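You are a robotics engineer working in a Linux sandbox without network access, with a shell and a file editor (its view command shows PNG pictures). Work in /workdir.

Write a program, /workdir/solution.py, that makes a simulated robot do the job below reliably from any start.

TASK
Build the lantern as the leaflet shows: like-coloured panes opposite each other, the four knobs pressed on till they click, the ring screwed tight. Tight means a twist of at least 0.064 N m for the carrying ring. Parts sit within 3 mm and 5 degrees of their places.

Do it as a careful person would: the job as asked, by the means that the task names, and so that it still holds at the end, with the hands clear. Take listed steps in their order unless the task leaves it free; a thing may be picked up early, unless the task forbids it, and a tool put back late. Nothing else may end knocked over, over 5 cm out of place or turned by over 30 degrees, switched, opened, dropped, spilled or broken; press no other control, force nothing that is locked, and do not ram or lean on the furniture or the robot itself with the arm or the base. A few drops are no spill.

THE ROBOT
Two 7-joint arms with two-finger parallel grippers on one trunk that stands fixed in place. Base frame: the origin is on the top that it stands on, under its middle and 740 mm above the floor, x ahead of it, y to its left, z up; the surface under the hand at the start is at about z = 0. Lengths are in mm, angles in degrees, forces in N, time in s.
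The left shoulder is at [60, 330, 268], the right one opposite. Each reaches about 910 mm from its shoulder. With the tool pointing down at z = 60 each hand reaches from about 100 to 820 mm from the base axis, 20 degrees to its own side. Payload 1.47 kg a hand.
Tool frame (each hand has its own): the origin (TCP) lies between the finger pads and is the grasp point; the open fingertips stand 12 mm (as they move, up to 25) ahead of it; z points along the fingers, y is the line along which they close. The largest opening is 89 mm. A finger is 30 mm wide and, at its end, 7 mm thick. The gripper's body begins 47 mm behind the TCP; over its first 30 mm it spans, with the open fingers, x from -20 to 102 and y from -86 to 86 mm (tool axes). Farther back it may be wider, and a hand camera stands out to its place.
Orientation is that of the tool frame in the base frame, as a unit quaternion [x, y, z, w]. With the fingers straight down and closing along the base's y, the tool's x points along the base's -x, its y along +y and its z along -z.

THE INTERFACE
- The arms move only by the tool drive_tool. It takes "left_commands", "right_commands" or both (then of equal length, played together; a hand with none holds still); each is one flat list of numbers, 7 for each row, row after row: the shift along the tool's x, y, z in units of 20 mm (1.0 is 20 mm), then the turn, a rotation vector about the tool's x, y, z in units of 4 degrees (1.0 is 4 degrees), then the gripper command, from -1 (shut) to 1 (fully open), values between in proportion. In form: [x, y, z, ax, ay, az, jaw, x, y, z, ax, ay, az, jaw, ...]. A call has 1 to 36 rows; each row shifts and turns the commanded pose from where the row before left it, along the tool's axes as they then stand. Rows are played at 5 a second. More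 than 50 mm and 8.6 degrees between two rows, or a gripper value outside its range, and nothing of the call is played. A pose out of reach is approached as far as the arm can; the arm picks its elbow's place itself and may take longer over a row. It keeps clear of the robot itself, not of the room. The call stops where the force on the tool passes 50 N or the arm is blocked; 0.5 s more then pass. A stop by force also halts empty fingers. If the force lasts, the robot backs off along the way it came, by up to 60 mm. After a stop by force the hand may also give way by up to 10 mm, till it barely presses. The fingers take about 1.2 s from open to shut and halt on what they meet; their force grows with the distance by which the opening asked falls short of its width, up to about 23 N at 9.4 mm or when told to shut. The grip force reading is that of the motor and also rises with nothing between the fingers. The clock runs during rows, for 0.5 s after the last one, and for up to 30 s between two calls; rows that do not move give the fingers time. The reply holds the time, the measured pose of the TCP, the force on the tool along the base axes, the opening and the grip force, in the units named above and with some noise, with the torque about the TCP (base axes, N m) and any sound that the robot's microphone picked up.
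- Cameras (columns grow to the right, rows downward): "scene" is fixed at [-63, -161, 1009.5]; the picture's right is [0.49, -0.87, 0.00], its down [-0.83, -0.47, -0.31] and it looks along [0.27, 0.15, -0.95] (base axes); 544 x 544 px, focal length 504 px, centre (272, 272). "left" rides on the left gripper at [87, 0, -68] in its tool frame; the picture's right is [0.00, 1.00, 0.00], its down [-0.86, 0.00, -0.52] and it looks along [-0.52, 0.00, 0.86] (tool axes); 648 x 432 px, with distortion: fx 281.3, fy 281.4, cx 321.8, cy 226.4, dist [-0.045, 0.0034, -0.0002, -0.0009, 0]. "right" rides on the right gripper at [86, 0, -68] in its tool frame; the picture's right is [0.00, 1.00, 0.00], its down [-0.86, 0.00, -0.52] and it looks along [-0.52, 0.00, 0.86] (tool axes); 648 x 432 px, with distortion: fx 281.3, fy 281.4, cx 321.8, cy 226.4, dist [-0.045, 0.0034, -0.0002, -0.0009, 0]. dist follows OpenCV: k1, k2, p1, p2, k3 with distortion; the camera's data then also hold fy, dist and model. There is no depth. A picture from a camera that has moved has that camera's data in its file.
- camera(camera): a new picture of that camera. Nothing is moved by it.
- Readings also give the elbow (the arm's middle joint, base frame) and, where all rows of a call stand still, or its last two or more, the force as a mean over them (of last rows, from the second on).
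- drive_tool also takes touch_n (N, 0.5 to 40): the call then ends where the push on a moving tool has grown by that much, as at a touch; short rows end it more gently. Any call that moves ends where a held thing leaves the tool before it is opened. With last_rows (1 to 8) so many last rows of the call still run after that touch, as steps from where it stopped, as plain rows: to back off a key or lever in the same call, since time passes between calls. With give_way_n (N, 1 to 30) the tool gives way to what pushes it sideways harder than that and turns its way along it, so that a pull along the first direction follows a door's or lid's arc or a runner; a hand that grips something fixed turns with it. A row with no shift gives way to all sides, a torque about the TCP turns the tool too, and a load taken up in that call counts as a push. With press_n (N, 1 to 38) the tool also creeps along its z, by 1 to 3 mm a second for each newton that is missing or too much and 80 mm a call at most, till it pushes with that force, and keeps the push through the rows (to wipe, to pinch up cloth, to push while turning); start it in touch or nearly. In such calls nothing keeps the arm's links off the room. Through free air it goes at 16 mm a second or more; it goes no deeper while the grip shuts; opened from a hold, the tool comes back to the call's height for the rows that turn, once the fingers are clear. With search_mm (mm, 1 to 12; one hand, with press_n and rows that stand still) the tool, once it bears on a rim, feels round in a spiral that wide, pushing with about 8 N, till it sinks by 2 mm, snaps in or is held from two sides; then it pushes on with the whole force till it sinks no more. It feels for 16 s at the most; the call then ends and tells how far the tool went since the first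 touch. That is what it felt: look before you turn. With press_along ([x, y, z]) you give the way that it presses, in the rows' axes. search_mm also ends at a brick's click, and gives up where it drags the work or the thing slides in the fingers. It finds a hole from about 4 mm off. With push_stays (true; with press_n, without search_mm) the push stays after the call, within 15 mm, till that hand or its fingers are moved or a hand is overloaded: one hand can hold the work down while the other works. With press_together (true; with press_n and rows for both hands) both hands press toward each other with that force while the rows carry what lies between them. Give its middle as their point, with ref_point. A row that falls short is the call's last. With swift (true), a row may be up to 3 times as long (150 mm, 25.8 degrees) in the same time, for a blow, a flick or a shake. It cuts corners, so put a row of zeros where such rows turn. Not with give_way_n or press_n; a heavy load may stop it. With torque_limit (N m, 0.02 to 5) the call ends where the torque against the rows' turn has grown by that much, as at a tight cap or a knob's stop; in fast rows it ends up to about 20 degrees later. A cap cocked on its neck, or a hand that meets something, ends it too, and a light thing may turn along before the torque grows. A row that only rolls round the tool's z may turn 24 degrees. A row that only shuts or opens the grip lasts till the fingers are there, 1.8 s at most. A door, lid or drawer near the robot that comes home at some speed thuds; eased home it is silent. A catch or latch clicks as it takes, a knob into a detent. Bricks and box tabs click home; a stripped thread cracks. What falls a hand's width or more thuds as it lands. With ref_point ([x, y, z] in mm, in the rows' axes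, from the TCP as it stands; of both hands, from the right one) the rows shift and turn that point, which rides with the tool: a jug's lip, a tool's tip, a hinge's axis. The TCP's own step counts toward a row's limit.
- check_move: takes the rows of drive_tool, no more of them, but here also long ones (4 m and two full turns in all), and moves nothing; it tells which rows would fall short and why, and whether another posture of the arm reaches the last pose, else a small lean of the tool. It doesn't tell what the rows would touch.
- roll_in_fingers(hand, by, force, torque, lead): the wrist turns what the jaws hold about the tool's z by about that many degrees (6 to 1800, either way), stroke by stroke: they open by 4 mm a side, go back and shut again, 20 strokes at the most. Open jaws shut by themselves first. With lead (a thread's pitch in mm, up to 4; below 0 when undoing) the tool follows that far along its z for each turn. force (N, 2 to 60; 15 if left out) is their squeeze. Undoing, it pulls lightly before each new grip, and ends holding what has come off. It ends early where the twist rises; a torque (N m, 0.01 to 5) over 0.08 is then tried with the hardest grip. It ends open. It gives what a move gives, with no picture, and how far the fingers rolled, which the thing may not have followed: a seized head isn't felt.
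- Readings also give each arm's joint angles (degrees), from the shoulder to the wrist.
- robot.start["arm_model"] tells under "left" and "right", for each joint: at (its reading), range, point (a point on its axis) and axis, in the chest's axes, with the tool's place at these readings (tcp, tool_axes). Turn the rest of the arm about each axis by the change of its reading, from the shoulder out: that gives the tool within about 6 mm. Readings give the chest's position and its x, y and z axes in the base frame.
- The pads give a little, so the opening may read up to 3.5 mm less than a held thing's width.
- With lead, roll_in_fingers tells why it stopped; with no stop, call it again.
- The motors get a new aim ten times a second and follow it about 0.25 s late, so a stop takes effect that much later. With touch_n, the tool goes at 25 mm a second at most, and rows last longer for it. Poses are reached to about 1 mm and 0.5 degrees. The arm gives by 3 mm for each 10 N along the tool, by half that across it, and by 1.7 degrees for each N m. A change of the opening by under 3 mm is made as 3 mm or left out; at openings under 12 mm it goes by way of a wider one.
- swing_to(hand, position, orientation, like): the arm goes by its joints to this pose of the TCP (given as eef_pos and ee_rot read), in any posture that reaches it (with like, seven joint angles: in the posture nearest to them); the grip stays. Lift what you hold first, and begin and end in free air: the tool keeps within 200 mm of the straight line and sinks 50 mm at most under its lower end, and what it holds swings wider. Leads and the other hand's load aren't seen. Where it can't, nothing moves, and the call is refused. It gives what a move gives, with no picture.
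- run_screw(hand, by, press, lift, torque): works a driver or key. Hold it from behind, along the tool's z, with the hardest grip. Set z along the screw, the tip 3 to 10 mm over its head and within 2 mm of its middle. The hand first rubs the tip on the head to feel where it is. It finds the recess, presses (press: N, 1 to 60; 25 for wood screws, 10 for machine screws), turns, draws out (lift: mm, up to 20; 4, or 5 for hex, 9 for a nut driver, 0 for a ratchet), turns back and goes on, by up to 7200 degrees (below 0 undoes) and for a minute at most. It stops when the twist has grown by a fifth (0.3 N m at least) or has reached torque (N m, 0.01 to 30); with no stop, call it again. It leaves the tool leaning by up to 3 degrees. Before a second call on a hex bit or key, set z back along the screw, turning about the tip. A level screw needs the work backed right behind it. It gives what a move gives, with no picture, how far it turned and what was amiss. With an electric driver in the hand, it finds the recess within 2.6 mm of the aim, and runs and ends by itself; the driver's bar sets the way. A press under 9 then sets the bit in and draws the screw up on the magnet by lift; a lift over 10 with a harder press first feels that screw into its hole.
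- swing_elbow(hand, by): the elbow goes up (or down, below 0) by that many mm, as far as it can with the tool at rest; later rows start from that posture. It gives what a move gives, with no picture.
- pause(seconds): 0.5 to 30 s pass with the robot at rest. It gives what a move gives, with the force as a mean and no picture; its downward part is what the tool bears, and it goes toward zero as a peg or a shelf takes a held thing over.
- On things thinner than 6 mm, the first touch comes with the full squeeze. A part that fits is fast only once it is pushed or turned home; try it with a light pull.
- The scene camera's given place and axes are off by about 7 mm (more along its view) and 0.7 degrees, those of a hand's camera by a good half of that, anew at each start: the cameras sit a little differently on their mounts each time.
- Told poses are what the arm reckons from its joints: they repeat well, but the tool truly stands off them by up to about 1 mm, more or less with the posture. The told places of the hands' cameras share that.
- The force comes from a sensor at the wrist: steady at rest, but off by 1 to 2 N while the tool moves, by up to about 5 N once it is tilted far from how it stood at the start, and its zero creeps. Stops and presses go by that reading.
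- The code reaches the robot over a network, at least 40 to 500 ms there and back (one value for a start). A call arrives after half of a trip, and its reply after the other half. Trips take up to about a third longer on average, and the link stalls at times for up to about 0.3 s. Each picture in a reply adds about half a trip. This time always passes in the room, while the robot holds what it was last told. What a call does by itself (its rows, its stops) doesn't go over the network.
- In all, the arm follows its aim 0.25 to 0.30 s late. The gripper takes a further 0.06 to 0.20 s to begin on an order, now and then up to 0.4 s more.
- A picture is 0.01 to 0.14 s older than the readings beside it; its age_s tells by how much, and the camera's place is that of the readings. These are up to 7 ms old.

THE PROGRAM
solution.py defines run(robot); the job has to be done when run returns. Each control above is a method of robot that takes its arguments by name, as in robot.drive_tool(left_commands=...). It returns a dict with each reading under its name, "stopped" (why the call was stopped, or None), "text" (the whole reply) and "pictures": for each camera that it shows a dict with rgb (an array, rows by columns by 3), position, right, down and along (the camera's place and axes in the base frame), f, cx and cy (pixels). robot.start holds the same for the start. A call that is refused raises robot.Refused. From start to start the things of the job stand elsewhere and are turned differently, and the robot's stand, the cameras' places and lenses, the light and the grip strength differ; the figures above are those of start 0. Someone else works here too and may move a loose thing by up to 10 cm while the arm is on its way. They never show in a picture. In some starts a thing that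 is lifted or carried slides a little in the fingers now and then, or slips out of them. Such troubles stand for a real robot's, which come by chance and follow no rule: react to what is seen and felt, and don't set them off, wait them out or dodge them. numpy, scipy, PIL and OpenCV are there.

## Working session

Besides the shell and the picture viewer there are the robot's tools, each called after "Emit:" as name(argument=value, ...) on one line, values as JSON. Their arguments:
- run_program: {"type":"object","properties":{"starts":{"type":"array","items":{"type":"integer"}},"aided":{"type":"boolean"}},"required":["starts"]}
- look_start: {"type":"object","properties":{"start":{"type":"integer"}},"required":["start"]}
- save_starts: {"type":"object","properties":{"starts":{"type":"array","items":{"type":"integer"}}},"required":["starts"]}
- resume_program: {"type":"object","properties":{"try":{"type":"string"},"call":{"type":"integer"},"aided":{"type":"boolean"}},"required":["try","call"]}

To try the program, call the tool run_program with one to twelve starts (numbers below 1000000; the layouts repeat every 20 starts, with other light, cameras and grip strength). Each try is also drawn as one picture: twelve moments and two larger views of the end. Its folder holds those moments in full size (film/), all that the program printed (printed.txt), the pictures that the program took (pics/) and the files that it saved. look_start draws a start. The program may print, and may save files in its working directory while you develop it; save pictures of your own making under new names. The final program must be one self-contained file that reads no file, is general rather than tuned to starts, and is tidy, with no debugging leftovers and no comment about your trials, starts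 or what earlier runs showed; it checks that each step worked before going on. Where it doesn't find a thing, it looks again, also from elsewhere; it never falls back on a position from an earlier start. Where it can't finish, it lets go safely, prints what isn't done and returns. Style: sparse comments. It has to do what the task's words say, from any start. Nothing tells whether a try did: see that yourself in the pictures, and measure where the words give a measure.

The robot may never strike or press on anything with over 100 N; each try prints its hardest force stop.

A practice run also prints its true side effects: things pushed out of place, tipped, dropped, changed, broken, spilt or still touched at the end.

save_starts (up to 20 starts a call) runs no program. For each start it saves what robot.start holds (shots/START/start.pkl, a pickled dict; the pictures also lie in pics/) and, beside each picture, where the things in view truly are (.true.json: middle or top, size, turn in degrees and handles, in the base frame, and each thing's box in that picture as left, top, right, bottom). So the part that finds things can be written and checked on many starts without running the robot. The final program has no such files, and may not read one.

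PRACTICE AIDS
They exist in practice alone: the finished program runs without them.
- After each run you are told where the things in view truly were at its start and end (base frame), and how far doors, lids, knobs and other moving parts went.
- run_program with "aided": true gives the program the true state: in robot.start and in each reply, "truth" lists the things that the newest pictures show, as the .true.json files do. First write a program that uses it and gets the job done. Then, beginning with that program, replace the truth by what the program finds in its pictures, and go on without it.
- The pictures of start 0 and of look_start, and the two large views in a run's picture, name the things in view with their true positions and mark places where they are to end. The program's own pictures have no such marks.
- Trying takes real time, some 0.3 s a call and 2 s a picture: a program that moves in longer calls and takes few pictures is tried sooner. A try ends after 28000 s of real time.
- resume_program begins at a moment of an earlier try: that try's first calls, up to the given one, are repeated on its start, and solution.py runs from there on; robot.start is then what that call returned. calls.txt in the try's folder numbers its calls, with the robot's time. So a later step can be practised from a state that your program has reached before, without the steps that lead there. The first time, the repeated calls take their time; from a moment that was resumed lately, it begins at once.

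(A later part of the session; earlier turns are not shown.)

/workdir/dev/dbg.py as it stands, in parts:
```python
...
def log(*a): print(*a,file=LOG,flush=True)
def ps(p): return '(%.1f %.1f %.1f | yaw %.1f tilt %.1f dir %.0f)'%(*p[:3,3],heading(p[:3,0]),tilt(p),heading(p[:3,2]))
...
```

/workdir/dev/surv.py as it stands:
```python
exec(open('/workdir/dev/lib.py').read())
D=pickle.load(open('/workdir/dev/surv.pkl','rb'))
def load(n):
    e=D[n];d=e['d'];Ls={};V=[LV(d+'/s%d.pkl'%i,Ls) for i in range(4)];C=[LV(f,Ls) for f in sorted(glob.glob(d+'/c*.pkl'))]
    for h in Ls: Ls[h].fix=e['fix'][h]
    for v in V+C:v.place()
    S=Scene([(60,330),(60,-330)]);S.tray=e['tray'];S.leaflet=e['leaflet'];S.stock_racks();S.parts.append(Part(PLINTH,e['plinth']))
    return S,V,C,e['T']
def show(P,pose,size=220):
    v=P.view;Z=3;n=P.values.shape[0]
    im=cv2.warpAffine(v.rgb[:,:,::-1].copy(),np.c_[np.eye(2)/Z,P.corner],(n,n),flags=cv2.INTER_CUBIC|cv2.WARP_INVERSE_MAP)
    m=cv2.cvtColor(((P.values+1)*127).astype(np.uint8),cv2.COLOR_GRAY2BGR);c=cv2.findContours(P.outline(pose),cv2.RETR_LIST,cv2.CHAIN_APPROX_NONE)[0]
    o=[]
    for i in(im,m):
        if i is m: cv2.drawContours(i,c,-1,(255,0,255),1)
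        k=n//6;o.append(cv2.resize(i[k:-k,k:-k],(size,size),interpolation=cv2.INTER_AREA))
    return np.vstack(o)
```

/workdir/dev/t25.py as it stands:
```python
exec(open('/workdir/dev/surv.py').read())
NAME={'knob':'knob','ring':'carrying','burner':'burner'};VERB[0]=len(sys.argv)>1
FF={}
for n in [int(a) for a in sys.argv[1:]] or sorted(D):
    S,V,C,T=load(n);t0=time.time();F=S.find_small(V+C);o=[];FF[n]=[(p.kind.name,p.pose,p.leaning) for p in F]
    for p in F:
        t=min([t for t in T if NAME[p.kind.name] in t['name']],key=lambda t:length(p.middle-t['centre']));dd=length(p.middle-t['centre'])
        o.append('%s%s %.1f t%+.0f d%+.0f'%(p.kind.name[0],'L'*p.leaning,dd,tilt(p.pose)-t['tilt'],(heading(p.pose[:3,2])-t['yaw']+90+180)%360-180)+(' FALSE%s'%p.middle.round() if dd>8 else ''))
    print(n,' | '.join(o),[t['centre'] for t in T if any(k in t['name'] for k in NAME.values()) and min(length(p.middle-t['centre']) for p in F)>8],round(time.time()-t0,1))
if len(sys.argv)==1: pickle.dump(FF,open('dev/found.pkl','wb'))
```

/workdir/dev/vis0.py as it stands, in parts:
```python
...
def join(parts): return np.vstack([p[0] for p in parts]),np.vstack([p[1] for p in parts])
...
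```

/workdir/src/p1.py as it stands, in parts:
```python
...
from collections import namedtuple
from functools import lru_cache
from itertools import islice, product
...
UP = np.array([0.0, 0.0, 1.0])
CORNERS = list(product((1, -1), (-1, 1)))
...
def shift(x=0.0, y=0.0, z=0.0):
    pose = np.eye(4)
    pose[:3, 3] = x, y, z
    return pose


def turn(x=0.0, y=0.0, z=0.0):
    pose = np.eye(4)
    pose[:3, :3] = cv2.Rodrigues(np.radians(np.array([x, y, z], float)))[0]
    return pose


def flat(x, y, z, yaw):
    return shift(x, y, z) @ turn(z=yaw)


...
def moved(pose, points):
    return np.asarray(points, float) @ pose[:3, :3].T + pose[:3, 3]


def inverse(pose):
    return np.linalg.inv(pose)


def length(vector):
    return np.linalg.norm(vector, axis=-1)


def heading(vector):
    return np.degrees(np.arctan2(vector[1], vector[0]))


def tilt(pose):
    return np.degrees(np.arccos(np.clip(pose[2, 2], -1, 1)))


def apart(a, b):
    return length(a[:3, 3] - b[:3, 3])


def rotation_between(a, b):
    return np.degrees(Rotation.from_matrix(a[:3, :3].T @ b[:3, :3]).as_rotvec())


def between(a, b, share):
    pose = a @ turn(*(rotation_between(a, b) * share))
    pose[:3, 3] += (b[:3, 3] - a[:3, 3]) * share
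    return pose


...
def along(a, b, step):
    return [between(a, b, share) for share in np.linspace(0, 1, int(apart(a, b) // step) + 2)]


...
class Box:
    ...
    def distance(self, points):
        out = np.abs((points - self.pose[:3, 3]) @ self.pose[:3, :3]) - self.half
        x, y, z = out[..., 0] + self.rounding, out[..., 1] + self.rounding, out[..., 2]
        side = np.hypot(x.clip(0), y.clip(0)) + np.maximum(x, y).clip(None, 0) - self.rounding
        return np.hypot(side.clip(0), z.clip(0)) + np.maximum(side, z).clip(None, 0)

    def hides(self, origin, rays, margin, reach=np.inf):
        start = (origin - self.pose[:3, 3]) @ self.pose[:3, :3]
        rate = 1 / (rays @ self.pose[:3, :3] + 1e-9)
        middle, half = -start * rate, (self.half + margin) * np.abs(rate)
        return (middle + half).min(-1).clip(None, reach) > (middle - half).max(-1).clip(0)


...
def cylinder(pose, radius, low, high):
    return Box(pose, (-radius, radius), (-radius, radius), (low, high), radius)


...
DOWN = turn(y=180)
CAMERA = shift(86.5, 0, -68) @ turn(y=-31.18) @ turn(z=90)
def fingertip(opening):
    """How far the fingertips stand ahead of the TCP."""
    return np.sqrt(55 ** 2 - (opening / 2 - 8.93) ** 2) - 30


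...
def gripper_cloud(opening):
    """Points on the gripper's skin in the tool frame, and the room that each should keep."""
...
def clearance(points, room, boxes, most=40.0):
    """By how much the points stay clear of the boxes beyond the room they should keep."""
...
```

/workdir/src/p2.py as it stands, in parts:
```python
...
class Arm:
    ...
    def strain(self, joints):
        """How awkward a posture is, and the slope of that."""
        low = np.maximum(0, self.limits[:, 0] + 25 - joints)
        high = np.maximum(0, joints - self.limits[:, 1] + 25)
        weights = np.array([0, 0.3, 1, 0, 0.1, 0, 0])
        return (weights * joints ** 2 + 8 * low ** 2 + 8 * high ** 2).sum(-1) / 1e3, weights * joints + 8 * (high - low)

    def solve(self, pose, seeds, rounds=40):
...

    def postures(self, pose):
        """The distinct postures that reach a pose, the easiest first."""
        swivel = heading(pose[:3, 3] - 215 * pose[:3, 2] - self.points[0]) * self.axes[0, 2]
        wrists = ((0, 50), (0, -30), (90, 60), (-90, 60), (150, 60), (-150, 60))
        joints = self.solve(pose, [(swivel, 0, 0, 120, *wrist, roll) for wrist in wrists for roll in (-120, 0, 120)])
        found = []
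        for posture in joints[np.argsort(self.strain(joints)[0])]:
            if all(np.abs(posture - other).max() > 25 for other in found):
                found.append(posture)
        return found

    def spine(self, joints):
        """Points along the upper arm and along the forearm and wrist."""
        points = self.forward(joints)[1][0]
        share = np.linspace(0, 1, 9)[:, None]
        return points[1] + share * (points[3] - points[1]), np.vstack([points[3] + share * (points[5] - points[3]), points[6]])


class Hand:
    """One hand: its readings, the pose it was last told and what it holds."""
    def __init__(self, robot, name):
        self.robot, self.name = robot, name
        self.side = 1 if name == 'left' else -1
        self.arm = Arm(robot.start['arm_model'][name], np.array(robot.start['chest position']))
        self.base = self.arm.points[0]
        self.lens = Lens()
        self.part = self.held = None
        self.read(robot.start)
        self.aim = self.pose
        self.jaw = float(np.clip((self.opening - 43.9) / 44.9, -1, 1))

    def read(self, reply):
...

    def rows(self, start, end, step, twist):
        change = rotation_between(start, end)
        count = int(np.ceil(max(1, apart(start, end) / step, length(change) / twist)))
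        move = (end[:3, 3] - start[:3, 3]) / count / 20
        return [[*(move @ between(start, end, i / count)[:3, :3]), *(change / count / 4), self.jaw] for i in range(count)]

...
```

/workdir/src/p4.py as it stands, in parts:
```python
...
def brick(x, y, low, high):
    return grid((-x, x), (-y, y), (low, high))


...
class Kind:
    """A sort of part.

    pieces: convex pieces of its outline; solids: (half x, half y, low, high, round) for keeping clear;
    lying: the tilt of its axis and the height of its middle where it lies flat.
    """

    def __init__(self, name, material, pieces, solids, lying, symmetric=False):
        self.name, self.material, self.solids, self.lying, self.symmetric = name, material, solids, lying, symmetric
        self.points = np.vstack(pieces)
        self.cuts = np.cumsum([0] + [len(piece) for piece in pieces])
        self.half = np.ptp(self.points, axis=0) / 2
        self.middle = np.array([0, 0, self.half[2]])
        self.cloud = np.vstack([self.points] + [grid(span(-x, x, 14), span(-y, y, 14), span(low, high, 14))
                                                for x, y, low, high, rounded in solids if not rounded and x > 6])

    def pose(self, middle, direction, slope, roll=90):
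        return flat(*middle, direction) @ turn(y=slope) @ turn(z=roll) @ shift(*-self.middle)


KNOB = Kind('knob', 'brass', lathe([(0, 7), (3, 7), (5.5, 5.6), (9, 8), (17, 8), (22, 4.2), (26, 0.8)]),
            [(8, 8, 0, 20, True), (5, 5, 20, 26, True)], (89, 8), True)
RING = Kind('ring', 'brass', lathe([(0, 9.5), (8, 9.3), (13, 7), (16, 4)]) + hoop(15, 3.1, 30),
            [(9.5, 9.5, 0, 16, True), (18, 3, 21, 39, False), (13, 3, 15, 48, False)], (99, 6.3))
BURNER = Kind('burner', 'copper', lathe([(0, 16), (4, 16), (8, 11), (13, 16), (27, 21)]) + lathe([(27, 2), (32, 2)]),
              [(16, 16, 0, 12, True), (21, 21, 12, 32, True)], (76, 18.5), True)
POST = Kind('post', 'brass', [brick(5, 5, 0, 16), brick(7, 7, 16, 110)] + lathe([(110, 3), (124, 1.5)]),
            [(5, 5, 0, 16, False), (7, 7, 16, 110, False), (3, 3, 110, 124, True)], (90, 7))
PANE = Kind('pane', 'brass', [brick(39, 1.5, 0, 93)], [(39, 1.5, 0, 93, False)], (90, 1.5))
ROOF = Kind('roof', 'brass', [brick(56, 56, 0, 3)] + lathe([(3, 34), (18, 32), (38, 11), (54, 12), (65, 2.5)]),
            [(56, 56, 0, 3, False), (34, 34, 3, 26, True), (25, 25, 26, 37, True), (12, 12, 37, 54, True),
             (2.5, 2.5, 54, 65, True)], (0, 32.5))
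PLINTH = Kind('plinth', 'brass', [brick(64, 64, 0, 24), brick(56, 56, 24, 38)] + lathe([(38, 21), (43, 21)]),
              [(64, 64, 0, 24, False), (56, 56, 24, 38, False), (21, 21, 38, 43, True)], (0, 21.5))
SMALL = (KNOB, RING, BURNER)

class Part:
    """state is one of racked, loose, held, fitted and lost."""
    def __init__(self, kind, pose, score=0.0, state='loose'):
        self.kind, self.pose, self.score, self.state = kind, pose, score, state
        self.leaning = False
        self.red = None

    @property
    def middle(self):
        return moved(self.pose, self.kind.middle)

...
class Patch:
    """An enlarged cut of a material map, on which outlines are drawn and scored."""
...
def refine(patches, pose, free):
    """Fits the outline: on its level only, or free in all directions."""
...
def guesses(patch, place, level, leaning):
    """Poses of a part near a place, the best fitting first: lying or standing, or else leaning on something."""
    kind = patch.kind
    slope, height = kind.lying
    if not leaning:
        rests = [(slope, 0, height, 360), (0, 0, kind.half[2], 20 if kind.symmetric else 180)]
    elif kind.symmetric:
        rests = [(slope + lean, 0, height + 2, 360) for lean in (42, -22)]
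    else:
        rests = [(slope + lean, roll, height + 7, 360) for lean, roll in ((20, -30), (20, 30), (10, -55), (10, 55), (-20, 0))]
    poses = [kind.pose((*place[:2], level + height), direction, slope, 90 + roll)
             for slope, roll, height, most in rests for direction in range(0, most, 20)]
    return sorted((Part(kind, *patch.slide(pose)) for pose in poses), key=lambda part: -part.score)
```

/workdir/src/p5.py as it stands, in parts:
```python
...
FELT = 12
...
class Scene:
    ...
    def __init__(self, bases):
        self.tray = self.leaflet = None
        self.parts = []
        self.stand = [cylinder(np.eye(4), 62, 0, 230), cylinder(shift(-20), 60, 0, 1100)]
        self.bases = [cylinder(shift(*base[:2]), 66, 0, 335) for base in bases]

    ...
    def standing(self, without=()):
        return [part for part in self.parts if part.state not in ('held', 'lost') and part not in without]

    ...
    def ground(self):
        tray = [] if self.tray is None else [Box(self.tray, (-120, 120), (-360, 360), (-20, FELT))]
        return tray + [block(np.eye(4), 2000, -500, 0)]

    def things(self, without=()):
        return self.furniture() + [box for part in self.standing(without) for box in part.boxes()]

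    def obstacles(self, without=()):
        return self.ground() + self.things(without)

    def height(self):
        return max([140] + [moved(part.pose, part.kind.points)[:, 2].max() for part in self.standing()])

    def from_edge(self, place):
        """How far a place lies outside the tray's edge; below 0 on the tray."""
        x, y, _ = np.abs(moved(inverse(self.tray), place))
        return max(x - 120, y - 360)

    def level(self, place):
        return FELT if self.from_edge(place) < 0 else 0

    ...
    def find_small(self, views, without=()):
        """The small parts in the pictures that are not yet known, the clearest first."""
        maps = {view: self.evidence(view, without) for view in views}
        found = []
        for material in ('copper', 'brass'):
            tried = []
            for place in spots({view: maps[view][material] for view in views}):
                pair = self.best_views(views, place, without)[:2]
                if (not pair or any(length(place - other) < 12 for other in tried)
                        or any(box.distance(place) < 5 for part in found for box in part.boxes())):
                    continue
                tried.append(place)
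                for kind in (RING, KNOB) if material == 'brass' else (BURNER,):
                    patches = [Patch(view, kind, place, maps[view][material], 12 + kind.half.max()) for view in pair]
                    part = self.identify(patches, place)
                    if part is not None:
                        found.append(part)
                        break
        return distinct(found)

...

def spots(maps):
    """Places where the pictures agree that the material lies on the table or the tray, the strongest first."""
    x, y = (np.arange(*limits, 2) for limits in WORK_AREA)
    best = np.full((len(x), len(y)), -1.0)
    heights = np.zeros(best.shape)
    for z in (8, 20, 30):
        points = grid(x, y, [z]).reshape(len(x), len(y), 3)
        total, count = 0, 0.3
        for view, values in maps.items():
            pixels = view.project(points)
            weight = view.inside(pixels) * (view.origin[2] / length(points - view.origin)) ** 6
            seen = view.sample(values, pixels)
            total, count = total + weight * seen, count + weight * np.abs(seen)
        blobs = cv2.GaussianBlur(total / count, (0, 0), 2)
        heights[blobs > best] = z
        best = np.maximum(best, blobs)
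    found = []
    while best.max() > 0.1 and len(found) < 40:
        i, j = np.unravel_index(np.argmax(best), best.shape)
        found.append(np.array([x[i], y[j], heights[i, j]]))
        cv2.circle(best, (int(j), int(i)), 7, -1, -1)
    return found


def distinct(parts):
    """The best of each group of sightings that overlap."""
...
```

```bash
cd /workdir && python3 --version && python3 - <<'E'
import re
s=open('src/p4.py').read()
s=s.replace('''    lying: the tilt of its axis and the height of its middle where it lies flat.
    """

    def __init__(self, name, material, pieces, solids, lying, symmetric=False):
        self.name, self.material, self.solids, self.lying, self.symmetric = name, material, solids, lying, symmetric
''','''    lying: the tilt of its axis and the height of its middle where it lies flat;
    period: the turn about its axis after which it looks the same.
    """

    def __init__(self, name, material, pieces, solids, lying, period):
        self.name, self.material, self.solids, self.lying, self.period = name, material, solids, lying, period
        self.symmetric = period < 90
''')
s=s.replace('(89, 8), True)','(87, 8), 20)').replace('(99, 6.3))','(99, 6.3), 180)').replace('(76, 18.5), True)','(76, 18.5), 20)')
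s=s.replace('(90, 7))','(90, 7), 90)').replace('(90, 1.5))','(90, 1.5), 180)').replace('(0, 32.5))','(0, 32.5), 90)').replace('(0, 21.5))','(0, 21.5), 90)')
s=s.replace('''SMALL = (KNOB''','''LANTERN = Kind('lantern', 'brass', [brick(64, 64, 0, 197)],
               [(64, 64, 0, 24, False), (56, 56, 24, 162, False), (25, 25, 162, 197, True)], (0, 98), 90)
SMALL = (KNOB''')
s=s.replace("(0, 0, kind.half[2], 20 if kind.symmetric else 180)]","(0, 0, kind.half[2], kind.period)]")
s=s.replace("        self.leaning = False\n        self.red = None\n","        self.leaning = self.inspected = self.red = False\n")
open('src/p4.py','w').write(s)
s=open('src/p5.py').read()
a=s.index("                for kind in (RING, KNOB) if material");b=s.index("def spots(")
s=s[:a]+'''                best = None
                for kind in (KNOB, RING) if material == 'brass' else (BURNER,):
                    patches = [Patch(view, kind, place, maps[view][material], 12 + kind.half.max()) for view in pair]
                    part = self.identify(patches, place)
                    if part is not None and (best is None or part.score > 1.3 * best.score):
                        best = part
                found += [best] if best else []
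        return distinct(found)

    def identify(self, patches, place):
        """The part as the patches show it, or None."""
        kind = patches[0].kind
        near_edge = abs(self.from_edge(place)) < 14 + 2 * kind.half.max()
        levels = (0, FELT) if near_edge else (self.level(place),)
        fits = [refine(patches, guess.pose, False) for level in levels for guess in guesses(patches[0], place, level, False)[:2]]
        part = max(fits, key=lambda fit: fit.score)
        if min(patch.fill(part.pose) for patch in patches) < 0.15 * (not near_edge):
            return None
        floor = self.level(part.middle)
        sunk = abs(moved(part.pose, kind.points)[:, 2].min() - floor) > 3
        starts = [part] + guesses(patches[0], place, 0 if near_edge else floor, True)[:3]
        free = max((refine(patches, start.pose, True) for start in starts), key=lambda fit: fit.score)
        flat_score = part.score  #D
        if len(patches) > 1 and (sunk or free.score > 1.1 * part.score):
            part, part.leaning = free, True
        fill, contrast = np.mean([(patch.fill(part.pose), patch.contrast(part.pose)) for patch in patches], 0)
        log('  ident', kind.name, part.middle, ps(part.pose)[-20:], 'lean', part.leaning, '%.0f/%.0f fill %.2f con %.2f' % (flat_score, free.score, fill, contrast))  #D
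        return part if fill > 0.7 and contrast > 0.8 and -4 < part.middle[2] - floor < 45 else None


'''+s[b:]
open('src/p5.py','w').write(s)
E
python3 dev/t25.py 2>&1 | cut -c1-260
```

```text
Python 3.13.15
20 bL 2.0 t-15 d+161 | r 2.0 t+0 d+1 | k 1.7 t+0 d-13 | k 0.8 t+0 d-91 | k 1.3 t+0 d+1 | k 4.0 t-137 d+98 [] 14.6
21 b 0.9 t+0 d-100 | r 0.7 t+0 d+0 | k 0.8 t+0 d-167 | k 0.6 t+0 d-13 | k 1.1 t+0 d-12 | k 0.3 t+0 d-175 [] 22.3
22 b 1.1 t+0 d-123 | rL 2.0 t+2 d-2 | k 1.5 t+0 d-167 | k 1.6 t+0 d-167 | k 1.6 t+0 d-89 | k 2.4 t+0 d-165 [] 16.7
23 b 0.8 t+0 d-60 | r 1.2 t-1 d+0 | k 1.3 t+0 d-14 | k 2.1 t+0 d-91 | k 1.3 t+0 d-11 | k 1.7 t+0 d+2 [] 21.9
24 b 0.8 t+0 d-21 | k 0.6 t+0 d-166 | rL 1.9 t+6 d-20 | k 1.2 t+0 d+1 | k 0.7 t+0 d-1 | k 0.9 t+0 d-12 [] 12.8
25 b 2.4 t+0 d+179 | r 1.0 t+0 d+0 | k 0.7 t+0 d-13 | k 1.0 t+0 d-169 | k 0.4 t+0 d-14 | k 1.8 t+0 d-165 [] 17.2
26 b 1.4 t+0 d-103 | r 1.5 t+0 d+1 | k 0.5 t+0 d-10 | k 0.1 t+0 d-12 | k 0.5 t+0 d-12 | k 0.8 t+0 d-167 [] 31.3
27 r 0.7 t+0 d-0 | b 1.2 t+0 d+34 | k 0.9 t+0 d-11 | k 1.7 t+0 d+1 | k 1.3 t-5 d-13 | k 2.5 t+0 d-155 [] 21.3
28 bL 2.0 t-15 d+175 | rL 1.2 t-0 d+7 | k 2.7 t+0 d-13 | k 1.4 t+0 d-12 | k 0.8 t+0 d-13 | k 1.2 t+0 d-39 [] 20.2
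29 bL 7.4 t+13 d-114 | r 1.9 t+0 d-0 | k 2.3 t+0 d-166 | k 0.9 t+0 d-13 | k 0.7 t+0 d-13 | kL 8.9 t-83 d-81 FALSE[ 159. -238.   16.] [[154.0, -241.0, 9.0]] 19.1
30 b 1.5 t+0 d-158 | r 2.3 t+0 d+1 | k 1.1 t+0 d-11 | k 0.7 t+0 d-12 | k 0.9 t+0 d-12 | k 1.4 t+0 d-90 [] 21.1
31 b 0.6 t+0 d-56 | r 0.8 t+0 d+0 | k 0.3 t+0 d-89 | k 0.7 t+0 d-90 | k 3.4 t+20 d-131 | k 0.7 t+0 d-166 [] 15.3
32 b 0.4 t+0 d+93 | rL 0.5 t+3 d-13 | k 1.4 t+0 d-13 | k 1.4 t+0 d-167 | k 1.0 t+0 d-12 | k 1.5 t+0 d-79 [] 14.5
34 b 1.1 t+0 d-148 | r 1.0 t+0 d-0 | k 1.6 t+0 d-10 | k 0.4 t+0 d-14 | k 0.9 t+0 d+3 | k 1.2 t+0 d-11 [] 18.5
35 b 3.3 t-1 d-14 | rL 1.3 t+3 d+7 | k 0.3 t+0 d-13 | k 0.8 t+0 d-13 | k 0.4 t+0 d-12 | kL 0.8 t+41 d-6 [] 13.0
36 b 2.9 t+76 d-146 | r 0.4 t+0 d+0 | k 0.8 t-5 d-19 | k 0.8 t+0 d+162 | k 0.5 t+0 d-91 | k 0.4 t-5 d-5 [] 14.3
38 b 1.7 t+0 d+172 | rL 1.1 t+3 d-13 | k 0.5 t+0 d-13 | k 1.3 t+0 d-168 | k 1.5 t-5 d-148 | k 1.2 t+0 d+1 [] 16.4
39 b 2.2 t+0 d+50 | rL 1.4 t+6 d+1 | k 0.6 t+0 d-13 | k 0.7 t+0 d-180 | k 0.4 t+0 d-168 | k 0.8 t+0 d-14 [] 12.7
```

```bash
cd /workdir && python3 - <<'E'
s=open('src/p4.py').read()
s=s.replace('''kind.half[2], kind.period)]
''','''kind.half[2], kind.period)] + [(134, 0, 10.5, 360)] * (kind is KNOB)
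''')
s=s.replace("for lean in (42, -22)]","for lean in (22, -22)]")
open('src/p4.py','w').write(s)
E
cat > src/p6.py <<'E'
# ---------------------------------------------------------------- grasps

Grasp = namedtuple('Grasp', 'tool held width opening cost')

# A standing part: how far down its axis the fingertips go, its width there and the opening to come with.
UPRIGHT = {PLINTH: (38.8, 42, 58), BURNER: (16, 42, 56), POST: (75, 14, 32), PANE: (66, 3, 22), ROOF: (42, 24, 44),
           KNOB: (7.5, 16, 28), RING: (23, 6, 26)}
# A lying part: the place on its axis to hold it by, its offset in the fingers and how far they reach past it.
# The first hold leaves the part's foot free, so that it can be fitted.
LYING = {BURNER: [(25, 0, 9)], KNOB: [(13, -7, 5.8)], RING: [(30, 0, 4.2), (6, 10, 5.5)]}


def upright_grasps(part):
    tip, width, opening = UPRIGHT[part.kind]
    held = turn(x=180) @ shift(z=-tip - fingertip(width))
    return [Grasp(part.pose @ turn(z=yaw) @ inverse(held), held, width, opening, 0) for yaw in range(0, 360, part.kind.period)]


def grasp_from_above(part, place, offset, depth, skew, lean, cant, slack, cost):
    frame = flat(*moved(part.pose, (0, 0, place)), heading(part.pose[:3, 2]) + 180 + skew)
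    frame = frame @ turn(y=lean) @ turn(x=cant) @ DOWN @ shift(-offset)
    x, y, z = moved(inverse(frame) @ part.pose, part.kind.points).T
    y = y[(np.abs(x) < 16) & (z < depth + 3)]
    width = np.ptp(y)
    tool = frame @ shift(0, y.min() + width / 2, depth - fingertip(width))
    return Grasp(tool, inverse(tool) @ part.pose, width, width + slack, cost)


def fitting_grasps(part):
    """Grasps in which the part can go straight to its seat, the best first."""
    if tilt(part.pose) < 12:
        yield from upright_grasps(part)
    elif part.kind is BURNER:
        for cost, (lean, cant) in enumerate(product((-30, -15, -42, 0), (0, -12, 12))):
            yield grasp_from_above(part, *LYING[BURNER][0], 0, lean, cant, 14, cost)
    elif not part.leaning and abs(tilt(part.pose) - part.kind.lying[0]) < 10:
        for slack in (11, 6):
            yield grasp_from_above(part, *LYING[part.kind][0], 0, 0, 0, slack, 11 - slack)


@lru_cache(None)
def variations():
    """Ways of coming at a part, each with its cost, the plainest first."""
    ways = product((0, 180, 25, -25, 155, -155, 90, -90), (0, 14, -14, 28, -28, 42, -42), (0, 14, -14), (0, 9, -9),
                   (0, 2, 3.5), (11, 6))
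    return sorted((abs(np.sin(np.radians(skew))) * 9 + abs(lean) / 7 + abs(cant) / 4 + abs(offset) / 6 + less * 1.5
                   + (11 - slack) * 0.6, skew, lean, cant, offset, less, slack) for skew, lean, cant, offset, less, slack in ways)


def any_grasps(part):
    """Grasps that will do for laying the part down elsewhere, the best first."""
    if tilt(part.pose) < 12:
        yield from upright_grasps(part)
    place, shifted, depth = LYING[part.kind][-1]
    for cost, skew, lean, cant, offset, less, slack in variations():
        if part.kind is RING:
            offset = offset / 3 + shifted * np.cos(np.radians(skew))
        grasp = grasp_from_above(part, place, offset, depth - less, skew, lean, cant, slack, cost)
        if part.kind is not RING or grasp.width < 26:
            yield grasp


# ---------------------------------------------------------------- routes

Route = namedtuple('Route', 'hand top near goal joints cost grasp', defaults=[None])


def cloud_of(opening, kind=None, held=None):
    """The gripper's points in the tool frame, with those of its load."""
    points, room = gripper_cloud(round(opening))
    if kind is None:
        return points, room
    return np.vstack([points, moved(held, kind.cloud)]), np.r_[room, np.zeros(len(kind.cloud))]


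def room_along(poses, cloud, boxes, least=-np.inf):
    room = 40
    for pose in poses:
        room = clearance(moved(pose, cloud[0]), cloud[1], boxes, room)
        if room < least:
            break
    return room


def follow(hand, joints, poses, boxes):
    """The posture in which the arm ends when it follows the poses from a posture, or None."""
    for pose in poses:
        reached = hand.arm.solve(pose, joints, 12)
        if not len(reached) or np.abs(reached[0] - joints).max() > 40:
            return None
        joints = reached[0]
        if clearance(hand.arm.spine(joints)[1], np.full(10, 45), boxes) < 0:
            return None
    return joints


def plan_route(scene, hand, goal, opening, back, load=(), without=(), slanted=False, least=0.8):
    """The way down from flying height to a pose by way of a pose near it, or None.

    load is (kind, pose in the tool frame); it is kept clear from the near pose up.
    """
    boxes = scene.obstacles(without, hand)
    bare, loaded = cloud_of(opening), cloud_of(opening, *load)
    room = room_along([goal], bare, boxes)
    postures = hand.postures(goal) if room >= least else []
    axis = -goal[:3, 2]
    ways = [(UP, UP)] + [(axis, UP), (axis, axis)] * bool(slanted and 0.5 < axis[2] < 0.99)
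    for first, second in ways if postures else ():
        near = shift(*first * back) @ goal
        rise = max(10, scene.height() + 40 - moved(near, loaded[0])[:, 2].min())
        top = shift(*second * rise / second[2]) @ near
        if (room_along(along(goal, near, 12), bare, boxes, least) < least
                or room_along(along(near, top, 25), loaded, boxes, 3) < 3
                or first is axis and room_along(along(goal, near, 12)[1:], loaded, boxes, 0) < 0):
            continue
        for posture in postures[:3]:
            joints = follow(hand, posture, along(goal, near, 60) + along(near, top, 60)[1:], scene.in_arms_way(hand))
            if joints is not None:
                cost = hand.arm.strain(posture)[0] + np.abs(joints - hand.joints).max() / 100 + 2 * max(0, 2 - room)
                return Route(hand, top, near, goal, joints, cost)
    return None


def easiest(routes, batch=6):
    """The routes that exist, sorted by their cost a few at a time."""
    routes = filter(None, routes)
    while some := list(islice(routes, batch)):
        yield from sorted(some, key=lambda route: route.cost)


def pick_routes(scene, hands, part, grasps, least=0.8):
    boxes = scene.obstacles([part])
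    back = {POST: 64, PANE: 55, ROOF: 55}.get(part.kind, 50)
    for grasp in grasps:
        if grasp.opening < 88 and all(room_along([grasp.tool], cloud_of(opening), boxes) >= least
                                      for opening in (grasp.width, grasp.opening)):
            for hand in hands:
                route = plan_route(scene, hand, grasp.tool, grasp.opening, back, (part.kind, grasp.held), [part],
                                   part.kind in SMALL, least)
                if route:
                    yield route._replace(cost=route.cost + grasp.cost, grasp=grasp)


# How far above its seat a part first meets it, and from how far above the seat is looked at.
ENTRY = {BURNER: (6, 40), POST: (16, 40), PANE: (94, 112), ROOF: (14, 110), KNOB: (10, 34), RING: (10, 34)}


def seat_routes(scene, hand, kind, held, opening, seat):
    for yaw in range(0, 360, kind.period if kind in (POST, PANE, ROOF) else 15):
        yield plan_route(scene, hand, seat @ turn(z=yaw) @ inverse(held), opening, ENTRY[kind][1], (kind, held))


def vantages(scene, hands, place, distance, load=()):
    """Routes to poses from which a camera looks at a place."""
    for farther, lean in ((0, 8), (30, 20), (70, 31), (130, 20), (200, 31)):
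        for yaw, hand in product(range(0, 360, 45), hands):
            tool = flat(*place, yaw) @ turn(y=lean) @ DOWN
            tool = tool @ shift(*-moved(CAMERA, (0, 0, distance + farther)))
            eye = moved(tool, CAMERA[:3, 3])
            if not any(box.hides(eye, place + UP * 8 - eye, 0, 0.85) for box in scene.things()):
                route = plan_route(scene, hand, tool, 89, 0, least=10)
                yield route and route._replace(cost=route.cost + farther / 10)


E
python3 - <<'E'
s=open('/workdir/src/p5.py').read()
s=s.replace('''    def obstacles(self, without=()):
        return self.ground() + self.things(without)
''','''    def obstacles(self, without=(), hand=None):
        shoulders = [cylinder(shift(*hand.base[:2] * (1, -1)), 100, 195, 340)] if hand else []
        return self.ground() + self.things(without) + shoulders

    def in_arms_way(self, hand):
        own = min(self.bases, key=lambda box: box.distance(hand.base))
        return [box for box in self.obstacles(hand=hand) if box is not own]

    def with_lantern(self, site):
        """The scene as it will be when the lantern stands at a site."""
        later = copy(self)
        later.parts = [part for part in self.standing() if part.kind in SMALL and part.state == 'loose'] + [Part(LANTERN, site)]
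        return later
''').replace("66, 0, 335)","72, 0, 335)")
open('/workdir/src/p5.py','w').write(s)
s=open('/workdir/src/p1.py').read()
s=s.replace("from functools","from copy import copy\nfrom functools")
open('/workdir/src/p1.py','w').write(s)
s=open('/workdir/src/p2.py').read()
s=s.replace('''        self.part = self.held = None
''','''        self.part = self.held = None
        self.way_out, self.known_postures = [], {}
''').replace('''    def rows(self, start''','''    def postures(self, pose):
        """Postures for this pose or one very like it."""
        key = tuple(np.round(np.r_[pose[:3, 3] / 14, pose[:3, :3].ravel() * 14]))
        if key not in self.known_postures:
            self.known_postures[key] = self.arm.postures(pose)
        return self.known_postures[key]

    def rows(self, start''')
open('/workdir/src/p2.py','w').write(s)
E
cat > dev/t26.py <<'E'
exec(open('/workdir/dev/surv.py').read())
class RB: start=pickle.load(open('/workdir/shots/0/start.pkl','rb'))
H=[Hand(RB,'left'),Hand(RB,'right')]
KN={k.name:k for k in SMALL}
def scene(n):
    S,V,C,T=load(n)
    for k,p,l in pickle.load(open('/workdir/dev/found.pkl','rb'))[n]:
        S.parts.append(Part(KN[k],p));S.parts[-1].leaning=l
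    return S
def rs(r): return 'none' if r is None else '%s c%.1f t%.0f'%(r.hand.name[0],r.cost,180-tilt(r.goal))
if __name__=='__main__':
  for n in [int(a) for a in sys.argv[1:]] or sorted(D):
    S=scene(n);o=[];t0=time.time()
    for p in S.parts:
        if p.kind in SMALL or p.kind is PLINTH:
            r=next(easiest(pick_routes(S,H,p,fitting_grasps(p))),None);s=p.kind.name[0]+':'+rs(r)
            if r is None and p.kind in SMALL:
                t1=time.time();r=next(easiest(pick_routes(S,H,p,any_grasps(p)),3),None);s+=' %s any:'%p.middle.round()+rs(r)+' %.0fs'%(time.time()-t1)
            o.append(s)
    print(n,' | '.join(o),round(time.time()-t0,1),flush=True)
E
python3 dev/t25.py 2>&1 | cut -c1-200 | grep -E '^(20|28|29|31|35|36) '; python3 dev/t26.py
```

```text
20 bL 2.0 t-15 d+161 | r 2.0 t+0 d+1 | k 1.7 t+0 d-13 | k 0.8 t+0 d-91 | k 4.0 t-137 d+98 | k 2.6 t+47 d+23 [] 17.5
28 bL 2.0 t-15 d+175 | rL 1.2 t-0 d+7 | k 2.7 t+0 d-13 | k 1.6 t+0 d-10 | k 0.8 t+0 d-13 | k 1.2 t+0 d-39 [] 10.9
29 bL 7.4 t+13 d-114 | r 1.9 t+0 d-0 | k 2.3 t+0 d-166 | k 0.9 t+0 d-13 | k 0.8 t+0 d-13 | k 2.2 t+3 d+100 [] 13.7
31 b 0.6 t+0 d-56 | r 0.8 t+0 d+0 | k 0.3 t+0 d-89 | k 0.7 t+0 d-90 | k 3.4 t+20 d-131 | k 0.7 t+0 d-166 [] 14.4
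35 b 3.3 t-1 d-14 | rL 1.3 t+3 d+7 | k 0.2 t+0 d-12 | k 0.8 t+0 d-13 | k 3.1 t+47 d-17 | k 2.7 t+47 d-4 [] 11.7
36 b 2.9 t+76 d-146 | r 0.4 t+0 d+0 | k 0.8 t-5 d-19 | k 0.9 t+0 d+162 | k 0.5 t+0 d-91 | k 0.4 t-5 d-5 [] 12.8
20 p:r c0.3 t1 | b:none [430. 268.  20.] any:l c5.2 t0 1s | r:l c0.6 t0 | k:none [ 237. -131.   20.] any:l c9.5 t0 1s | k:none [ 345. -283.    8.] any:l c7.8 t0 0s | k:none [ 408. -234.   13.] any:r c7.0 t14 1s | k:none [ 142. -276.   10.] any:r c19.9 t28 4s 8.3
21 p:r c0.5 t1 | b:r c1.0 t0 | r:none [339. 304.  18.] any:l c18.9 t14 3s | k:none [ 286. -110.   20.] any:l c9.4 t0 1s | k:none [250. -13.  20.] any:l c0.7 t0 0s | k:none [304.  14.  20.] any:r c3.7 t0 0s | k:none [ 298. -226.    8.] any:l c14.0 t0 2s 8.3
22 p:r c0.7 t0 | b:r c0.6 t0 | r:none [408. 129.  15.] any:r c0.8 t0 0s | k:none [ 222. -234.   20.] any:l c9.6 t0 2s | k:none [251. -85.  20.] any:l c0.3 t0 0s | k:none [ 267. -325.    8.] any:l c7.2 t0 0s | k:l c1.4 t0 4.2
23 p:l c0.5 t8 | b:r c1.0 t0 | r:l c1.6 t0 | k:none [ 304. -237.   20.] any:l c6.3 t0 1s | k:none [193. 146.   8.] any:none 4s | k:none [ 405. -251.   20.] any:none 4s | k:none [187. 115.   8.] any:r c4.1 t0 0s 9.3
24 p:r c0.4 t1 | b:r c0.6 t0 | k:l c1.5 t0 | r:none [452. 266.  14.] any:none 5s | k:l c2.1 t0 | k:none [200.   4.   8.] any:l c14.2 t0 2s | k:none [ 457. -239.   20.] any:r c10.7 t0 1s 9.3
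25 p:r c0.2 t0 | b:none [423. 190.  18.] any:l c13.9 t14 2s | r:none [283. 118.  18.] any:r c0.6 t0 0s | k:none [183. -99.  20.] any:l c6.1 t0 0s | k:none [ 248. -142.   20.] any:l c5.9 t0 1s | k:r c0.6 t0 | k:none [ 265. -356.   20.] any:r c20.8 t0 2s 6.1
26 p:r c0.3 t0 | b:r c0.6 t0 | r:none [467. 293.   6.] any:none 2s | k:l c1.0 t0 | k:none [283. -19.  20.] any:r c0.8 t0 0s | k:none [ 307. -106.   20.] any:l c13.3 t14 3s | k:none [ 302. -175.   20.] any:l c12.2 t0 3s 9.7
27 p:r c0.2 t0 | r:none [400. 187.  18.] any:r c8.3 t42 0s | b:none [489. 230.  18.] any:l c4.4 t0 1s | k:none [ 267. -127.   20.] any:l c5.9 t0 0s | k:none [ 191. -185.    8.] any:l c8.3 t0 0s | k:none [ 475. -225.    8.] any:r c5.2 t0 0s | k:none [ 402. -262.   22.] any:none 4s 7.4
28 p:l c0.6 t0 | b:none [420.  44.  17.] any:l c0.3 t0 0s | r:none [403. -75.  13.] any:l c0.6 t0 0s | k:none [ 201. -292.   20.] any:r c12.0 t0 1s | k:r c7.5 t0 | k:l c0.8 t0 | k:none [ 361. -401.   20.] any:r c12.7 t0 2s 5.0
29 p:r c0.2 t1 | b:r c1.1 t30 | r:l c1.5 t0 | k:none [218. 135.  20.] any:r c2.1 t0 0s | k:r c1.9 t0 | k:none [ 257. -110.   20.] any:l c10.9 t0 3s | k:none [ 154. -239.   10.] any:r c18.0 t14 2s 6.7
30 p:r c0.5 t8 | b:r c0.8 t0 | r:l c0.8 t0 | k:r c1.8 t0 | k:none [278. -98.  20.] any:l c7.4 t14 1s | k:none [ 270. -130.   20.] any:l c12.6 t0 5s | k:none [ 191. -122.    8.] any:l c10.1 t0 1s 7.8
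31 p:r c0.2 t0 | b:r c0.9 t0 | r:none [404. -25.  18.] any:r c18.9 t14 2s | k:none [ 196. -233.    8.] any:r c14.2 t0 0s | k:none [ 440. -284.    8.] any:r c4.6 t0 0s | k:none [ 308. -275.    8.] any:l c7.8 t0 0s | k:l c1.4 t0 4.0
32 p:l c0.2 t0 | b:r c0.8 t0 | r:none [ 457. -133.   14.] any:r c8.4 t31 1s | k:r c1.0 t0 | k:none [ 379. -259.   20.] any:l c12.3 t0 1s | k:none [ 441. -258.   20.] any:r c2.3 t0 0s | k:r c7.8 t0 4.0
34 p:r c0.2 t1 | b:l c0.3 t0 | r:l c1.4 t0 | k:none [ 210. -337.   20.] any:r c7.4 t0 0s | k:none [ 270. -117.   20.] any:r c4.0 t0 0s | k:none [ 143. -241.   10.] any:none 5s | k:r c1.5 t0 7.2
35 p:r c0.2 t0 | b:none [437. -80.  18.] any:r c0.4 t0 0s | r:none [ 411. -148.   14.] any:l c5.0 t28 1s | k:none [ 202. -264.   20.] any:l c13.0 t14 1s | k:r c1.1 t0 | k:none [ 175. -352.   22.] any:r c13.5 t28 2s | k:none [ 169. -154.   22.] any:l c1.1 t0 0s 5.7
36 p:l c5.2 t8 | b:r c4.4 t15 | r:r c1.5 t0 | k:none [ 225. -298.    8.] any:r c15.0 t0 1s | k:none [ 163. -240.    8.] any:r c13.9 t0 1s | k:none [163.  40.   8.] any:r c14.5 t0 2s | k:none [168. -51.   8.] any:l c6.3 t0 0s 5.3
38 p:l c0.4 t0 | b:none [ 477. -171.   18.] any:r c11.6 t14 1s | r:none [456. 221.  14.] any:l c8.7 t31 2s | k:l c0.7 t0 | k:l c2.9 t0 | k:none [182. -74.   8.] any:l c4.3 t0 0s | k:none [ 182. -107.    8.] any:l c9.0 t0 1s 6.6
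39 p:r c0.5 t0 | b:none [480. 170.  18.] any:l c0.7 t0 0s | r:none [463. -99.  14.] any:r c5.1 t28 1s | k:r c0.5 t0 | k:r c1.2 t0 | k:none [ 212. -244.   20.] any:l c4.6 t0 0s | k:none [ 437. -254.   20.] any:r c1.7 t0 0s 4.0
```

```bash
cd /workdir && python3 - <<'E'
s=open('/workdir/src/p1.py').read()
s=s.replace('''    return [between(a, b, share) for share in np.linspace(0, 1, int(apart(a, b) // step) + 2)]''','''    count = max(apart(a, b), 2.5 * length(rotation_between(a, b))) // step
    return [between(a, b, share) for share in np.linspace(0, 1, int(count) + 2)]''')
open('/workdir/src/p1.py','w').write(s)
E
cat > dev/t27.py <<'E'
exec(open('/workdir/dev/t26.py').read().split("if __name__")[0])
S=scene(32)
for x,y in ((300,0),(300,70),(300,-60),(260,0),(340,0)):
    site=flat(x,y,12,0);L=S.with_lantern(site);L.parts=[]
    L.parts=[Part(PLINTH,site),Part(ROOF,site@shift(z=132.5))]+[Part(POST,site@shift(43*i,43*j,22)) for i,j in CORNERS]
    for kind,seats in((KNOB,[shift(43*i,43*j,138) for i,j in CORNERS]),(RING,[shift(z=190)])):
        p=Part(kind,kind.pose((0,0,20),0,kind.lying[0]));g=next(fitting_grasps(p))
        for s in seats:
            o=[]
            for h in H:
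                t0=time.time();R=sorted(filter(None,seat_routes(L,h,kind,g.held,g.opening,site@s)),key=lambda r:r.cost)
                o.append('%s n%d '%(h.name[0],len(R))+' '.join('%.0f:%.1f'%(heading(r.goal[:3,2]),r.cost) for r in R[:3])+(str(R[0].joints.round()) if R else '')+' %.1fs'%(time.time()-t0))
            print(x,y,kind.name,s[:2,3],' | '.join(o))
print(g.held.round(2),g.width)
E
python3 dev/t27.py
```

```text
300 0 knob [ 43. -43.] l n2 -150:1.7 75:4.3[  20.   30.    2.   94.   63.  118. -132.] 0.6s | r n9 135:1.3 150:1.3 165:1.4[   8.   15.    1.  116.   62.  114. -138.] 0.9s
300 0 knob [43. 43.] l n7 -135:1.4 -120:1.5 -150:1.6[   8.   15.    1.  116.   62.  114. -138.] 0.7s | r n2 150:1.7 -75:4.3[  20.   30.    2.   94.   63.  118. -132.] 0.5s
300 0 knob [-43. -43.] l n0  0.5s | r n6 120:2.1 105:2.9 90:3.9[   7.  -11.    0.  147.   71.  103. -139.] 0.7s
300 0 knob [-43.  43.] l n6 -120:2.1 -105:2.9 -90:3.8[   7.  -11.    0.  147.   71.  103. -139.] 0.7s | r n0  0.5s
300 0 ring [0. 0.] l n14 -150:1.5 -135:1.5 -165:1.6[  17.   24.    1.  108.   66.  126. -137.] 1.8s | r n13 150:1.5 135:1.5 165:1.6[  17.   24.    1.  108.   66.  126. -137.] 1.5s
300 70 knob [ 43. -43.] l n5 -150:1.5 60:3.6 75:3.7[  13.   26.    1.   99.   57.  123. -137.] 0.4s | r n8 135:1.5 150:1.5 120:1.6[  16.   18.    1.  113.   69.  108. -135.] 0.4s
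300 70 knob [43. 43.] l n7 -135:1.3 -120:1.5 -105:1.9[  -2.   15.    1.  116.   54.  120. -142.] 0.4s | r n1 150:2.0[  26.   36.    3.   86.   68.  114. -127.] 0.2s
300 70 knob [-43. -43.] l n5 75:3.7 90:4.1 105:4.6[ 82.  36.  -2.  83. -40. 140. 145.] 0.4s | r n5 120:2.1 105:3.5 90:3.8[  20.   -8.    0.  145.   81.   95. -137.] 0.4s
300 70 knob [-43.  43.] l n6 -120:2.2 -105:2.7 -90:3.7[  -7.  -11.    1.  147.   60.  112. -143.] 0.4s | r n0  0.2s
300 70 ring [0. 0.] l n20 -150:1.3 -165:1.3 -135:1.4[   9.   22.    1.  111.   58.  131. -141.] 1.2s | r n11 135:1.7 150:1.7 165:1.9[  22.   17.    1.  119.   80.  111. -136.] 1.0s
300 -60 knob [ 43. -43.] l n1 -150:1.9[  25.   35.    3.   87.   67.  114. -128.] 0.3s | r n11 150:1.2 135:1.3 165:1.3[   5.   24.    1.  102.   49.  128. -142.] 0.7s
300 -60 knob [43. 43.] l n7 -135:1.5 -150:1.5 -120:1.6[  15.   17.    1.  113.   68.  109. -135.] 0.4s | r n5 150:1.5 165:1.5 -60:3.7[  14.   27.    2.   99.   58.  122. -136.] 0.4s
300 -60 knob [-43. -43.] l n0  0.1s | r n5 120:2.2 105:2.7 90:3.8[  -5.  -11.    0.  147.   62.  111. -142.] 0.4s
300 -60 knob [-43.  43.] l n6 -120:2.1 -105:3.5 -90:3.8[  18.   -9.   -0.  145.   79.   96. -137.] 0.7s | r n5 -90:4.1 -105:4.7 30:4.7[ 76.  47.  -3.  65. -33. 151. 148.] 0.7s
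300 -60 ring [0. 0.] l n11 -135:1.7 -150:1.7 -165:1.9[  21.   17.    1.  120.   79.  112. -136.] 1.5s | r n18 150:1.3 165:1.3 135:1.3[  11.   22.    1.  111.   59.  130. -140.] 1.4s
260 0 knob [ 43. -43.] l n4 -150:1.6 -165:1.6 180:1.9[  22.   24.    2.  104.   63.  115. -134.] 0.7s | r n10 150:1.2 165:1.3 135:1.4[  13.   19.    1.  110.   55.  121. -140.] 0.6s
260 0 knob [43. 43.] l n10 -150:1.3 -165:1.3 -135:1.4[  13.   19.    1.  110.   55.  121. -140.] 0.6s | r n4 150:1.6 165:1.6 180:1.9[  22.   24.    2.  104.   63.  115. -134.] 0.4s
260 0 knob [-43. -43.] l n0  0.2s | r n6 120:2.5 105:3.6 30:4.7[   9.  -20.   -1.  155.   72.  103. -138.] 0.4s
260 0 knob [-43.  43.] l n6 -120:2.5 -105:3.5 -30:4.6[   9.  -20.   -1.  155.   72.  103. -138.] 0.4s | r n0  0.2s
260 0 ring [0. 0.] l n15 -150:1.4 -165:1.4 -135:1.5[  19.   18.    1.  117.   66.  124. -139.] 1.1s | r n15 150:1.4 165:1.4 135:1.5[  19.   18.    1.  117.   66.  124. -139.] 1.1s
340 0 knob [ 43. -43.] l n2 60:4.0 75:4.5[ 78.  45.  -3.  71. -61. 128. 126.] 0.3s | r n9 135:1.4 120:1.5 150:1.5[   6.   22.    1.  106.   62.  116. -136.] 0.5s
340 0 knob [43. 43.] l n5 -120:1.5 -105:1.8 -90:2.6[   4.   11.    1.  122.   70.  106. -136.] 0.3s | r n3 150:1.9 -60:4.0 -75:4.5[  18.   37.    3.   83.   63.  121. -128.] 0.3s
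340 0 knob [-43. -43.] l n1 -30:6.7[  79.  -30.    1.  163. -117.   59.  139.] 0.3s | r n6 120:1.8 105:2.3 90:3.5[   6.   -4.    1.  140.   70.  104. -139.] 0.6s
340 0 knob [-43.  43.] l n6 -120:1.8 -105:2.4 -90:3.4[   6.   -4.    1.  140.   70.  104. -139.] 0.6s | r n1 30:6.7[  79.  -30.    1.  163. -117.   59.  139.] 0.5s
340 0 ring [0. 0.] l n15 -135:1.6 -150:1.6 -120:1.7[  12.   20.    1.  115.   73.  118. -136.] 1.8s | r n17 135:1.6 150:1.6 120:1.6[  12.   20.    1.  115.   73.  118. -136.] 1.5s
[[ -0.     0.16   0.99 -29.63]
 [ -1.    -0.    -0.     0.  ]
 [  0.    -0.99   0.16  15.34]
 [  0.     0.     0.     1.  ]] 36.199999999999996
```

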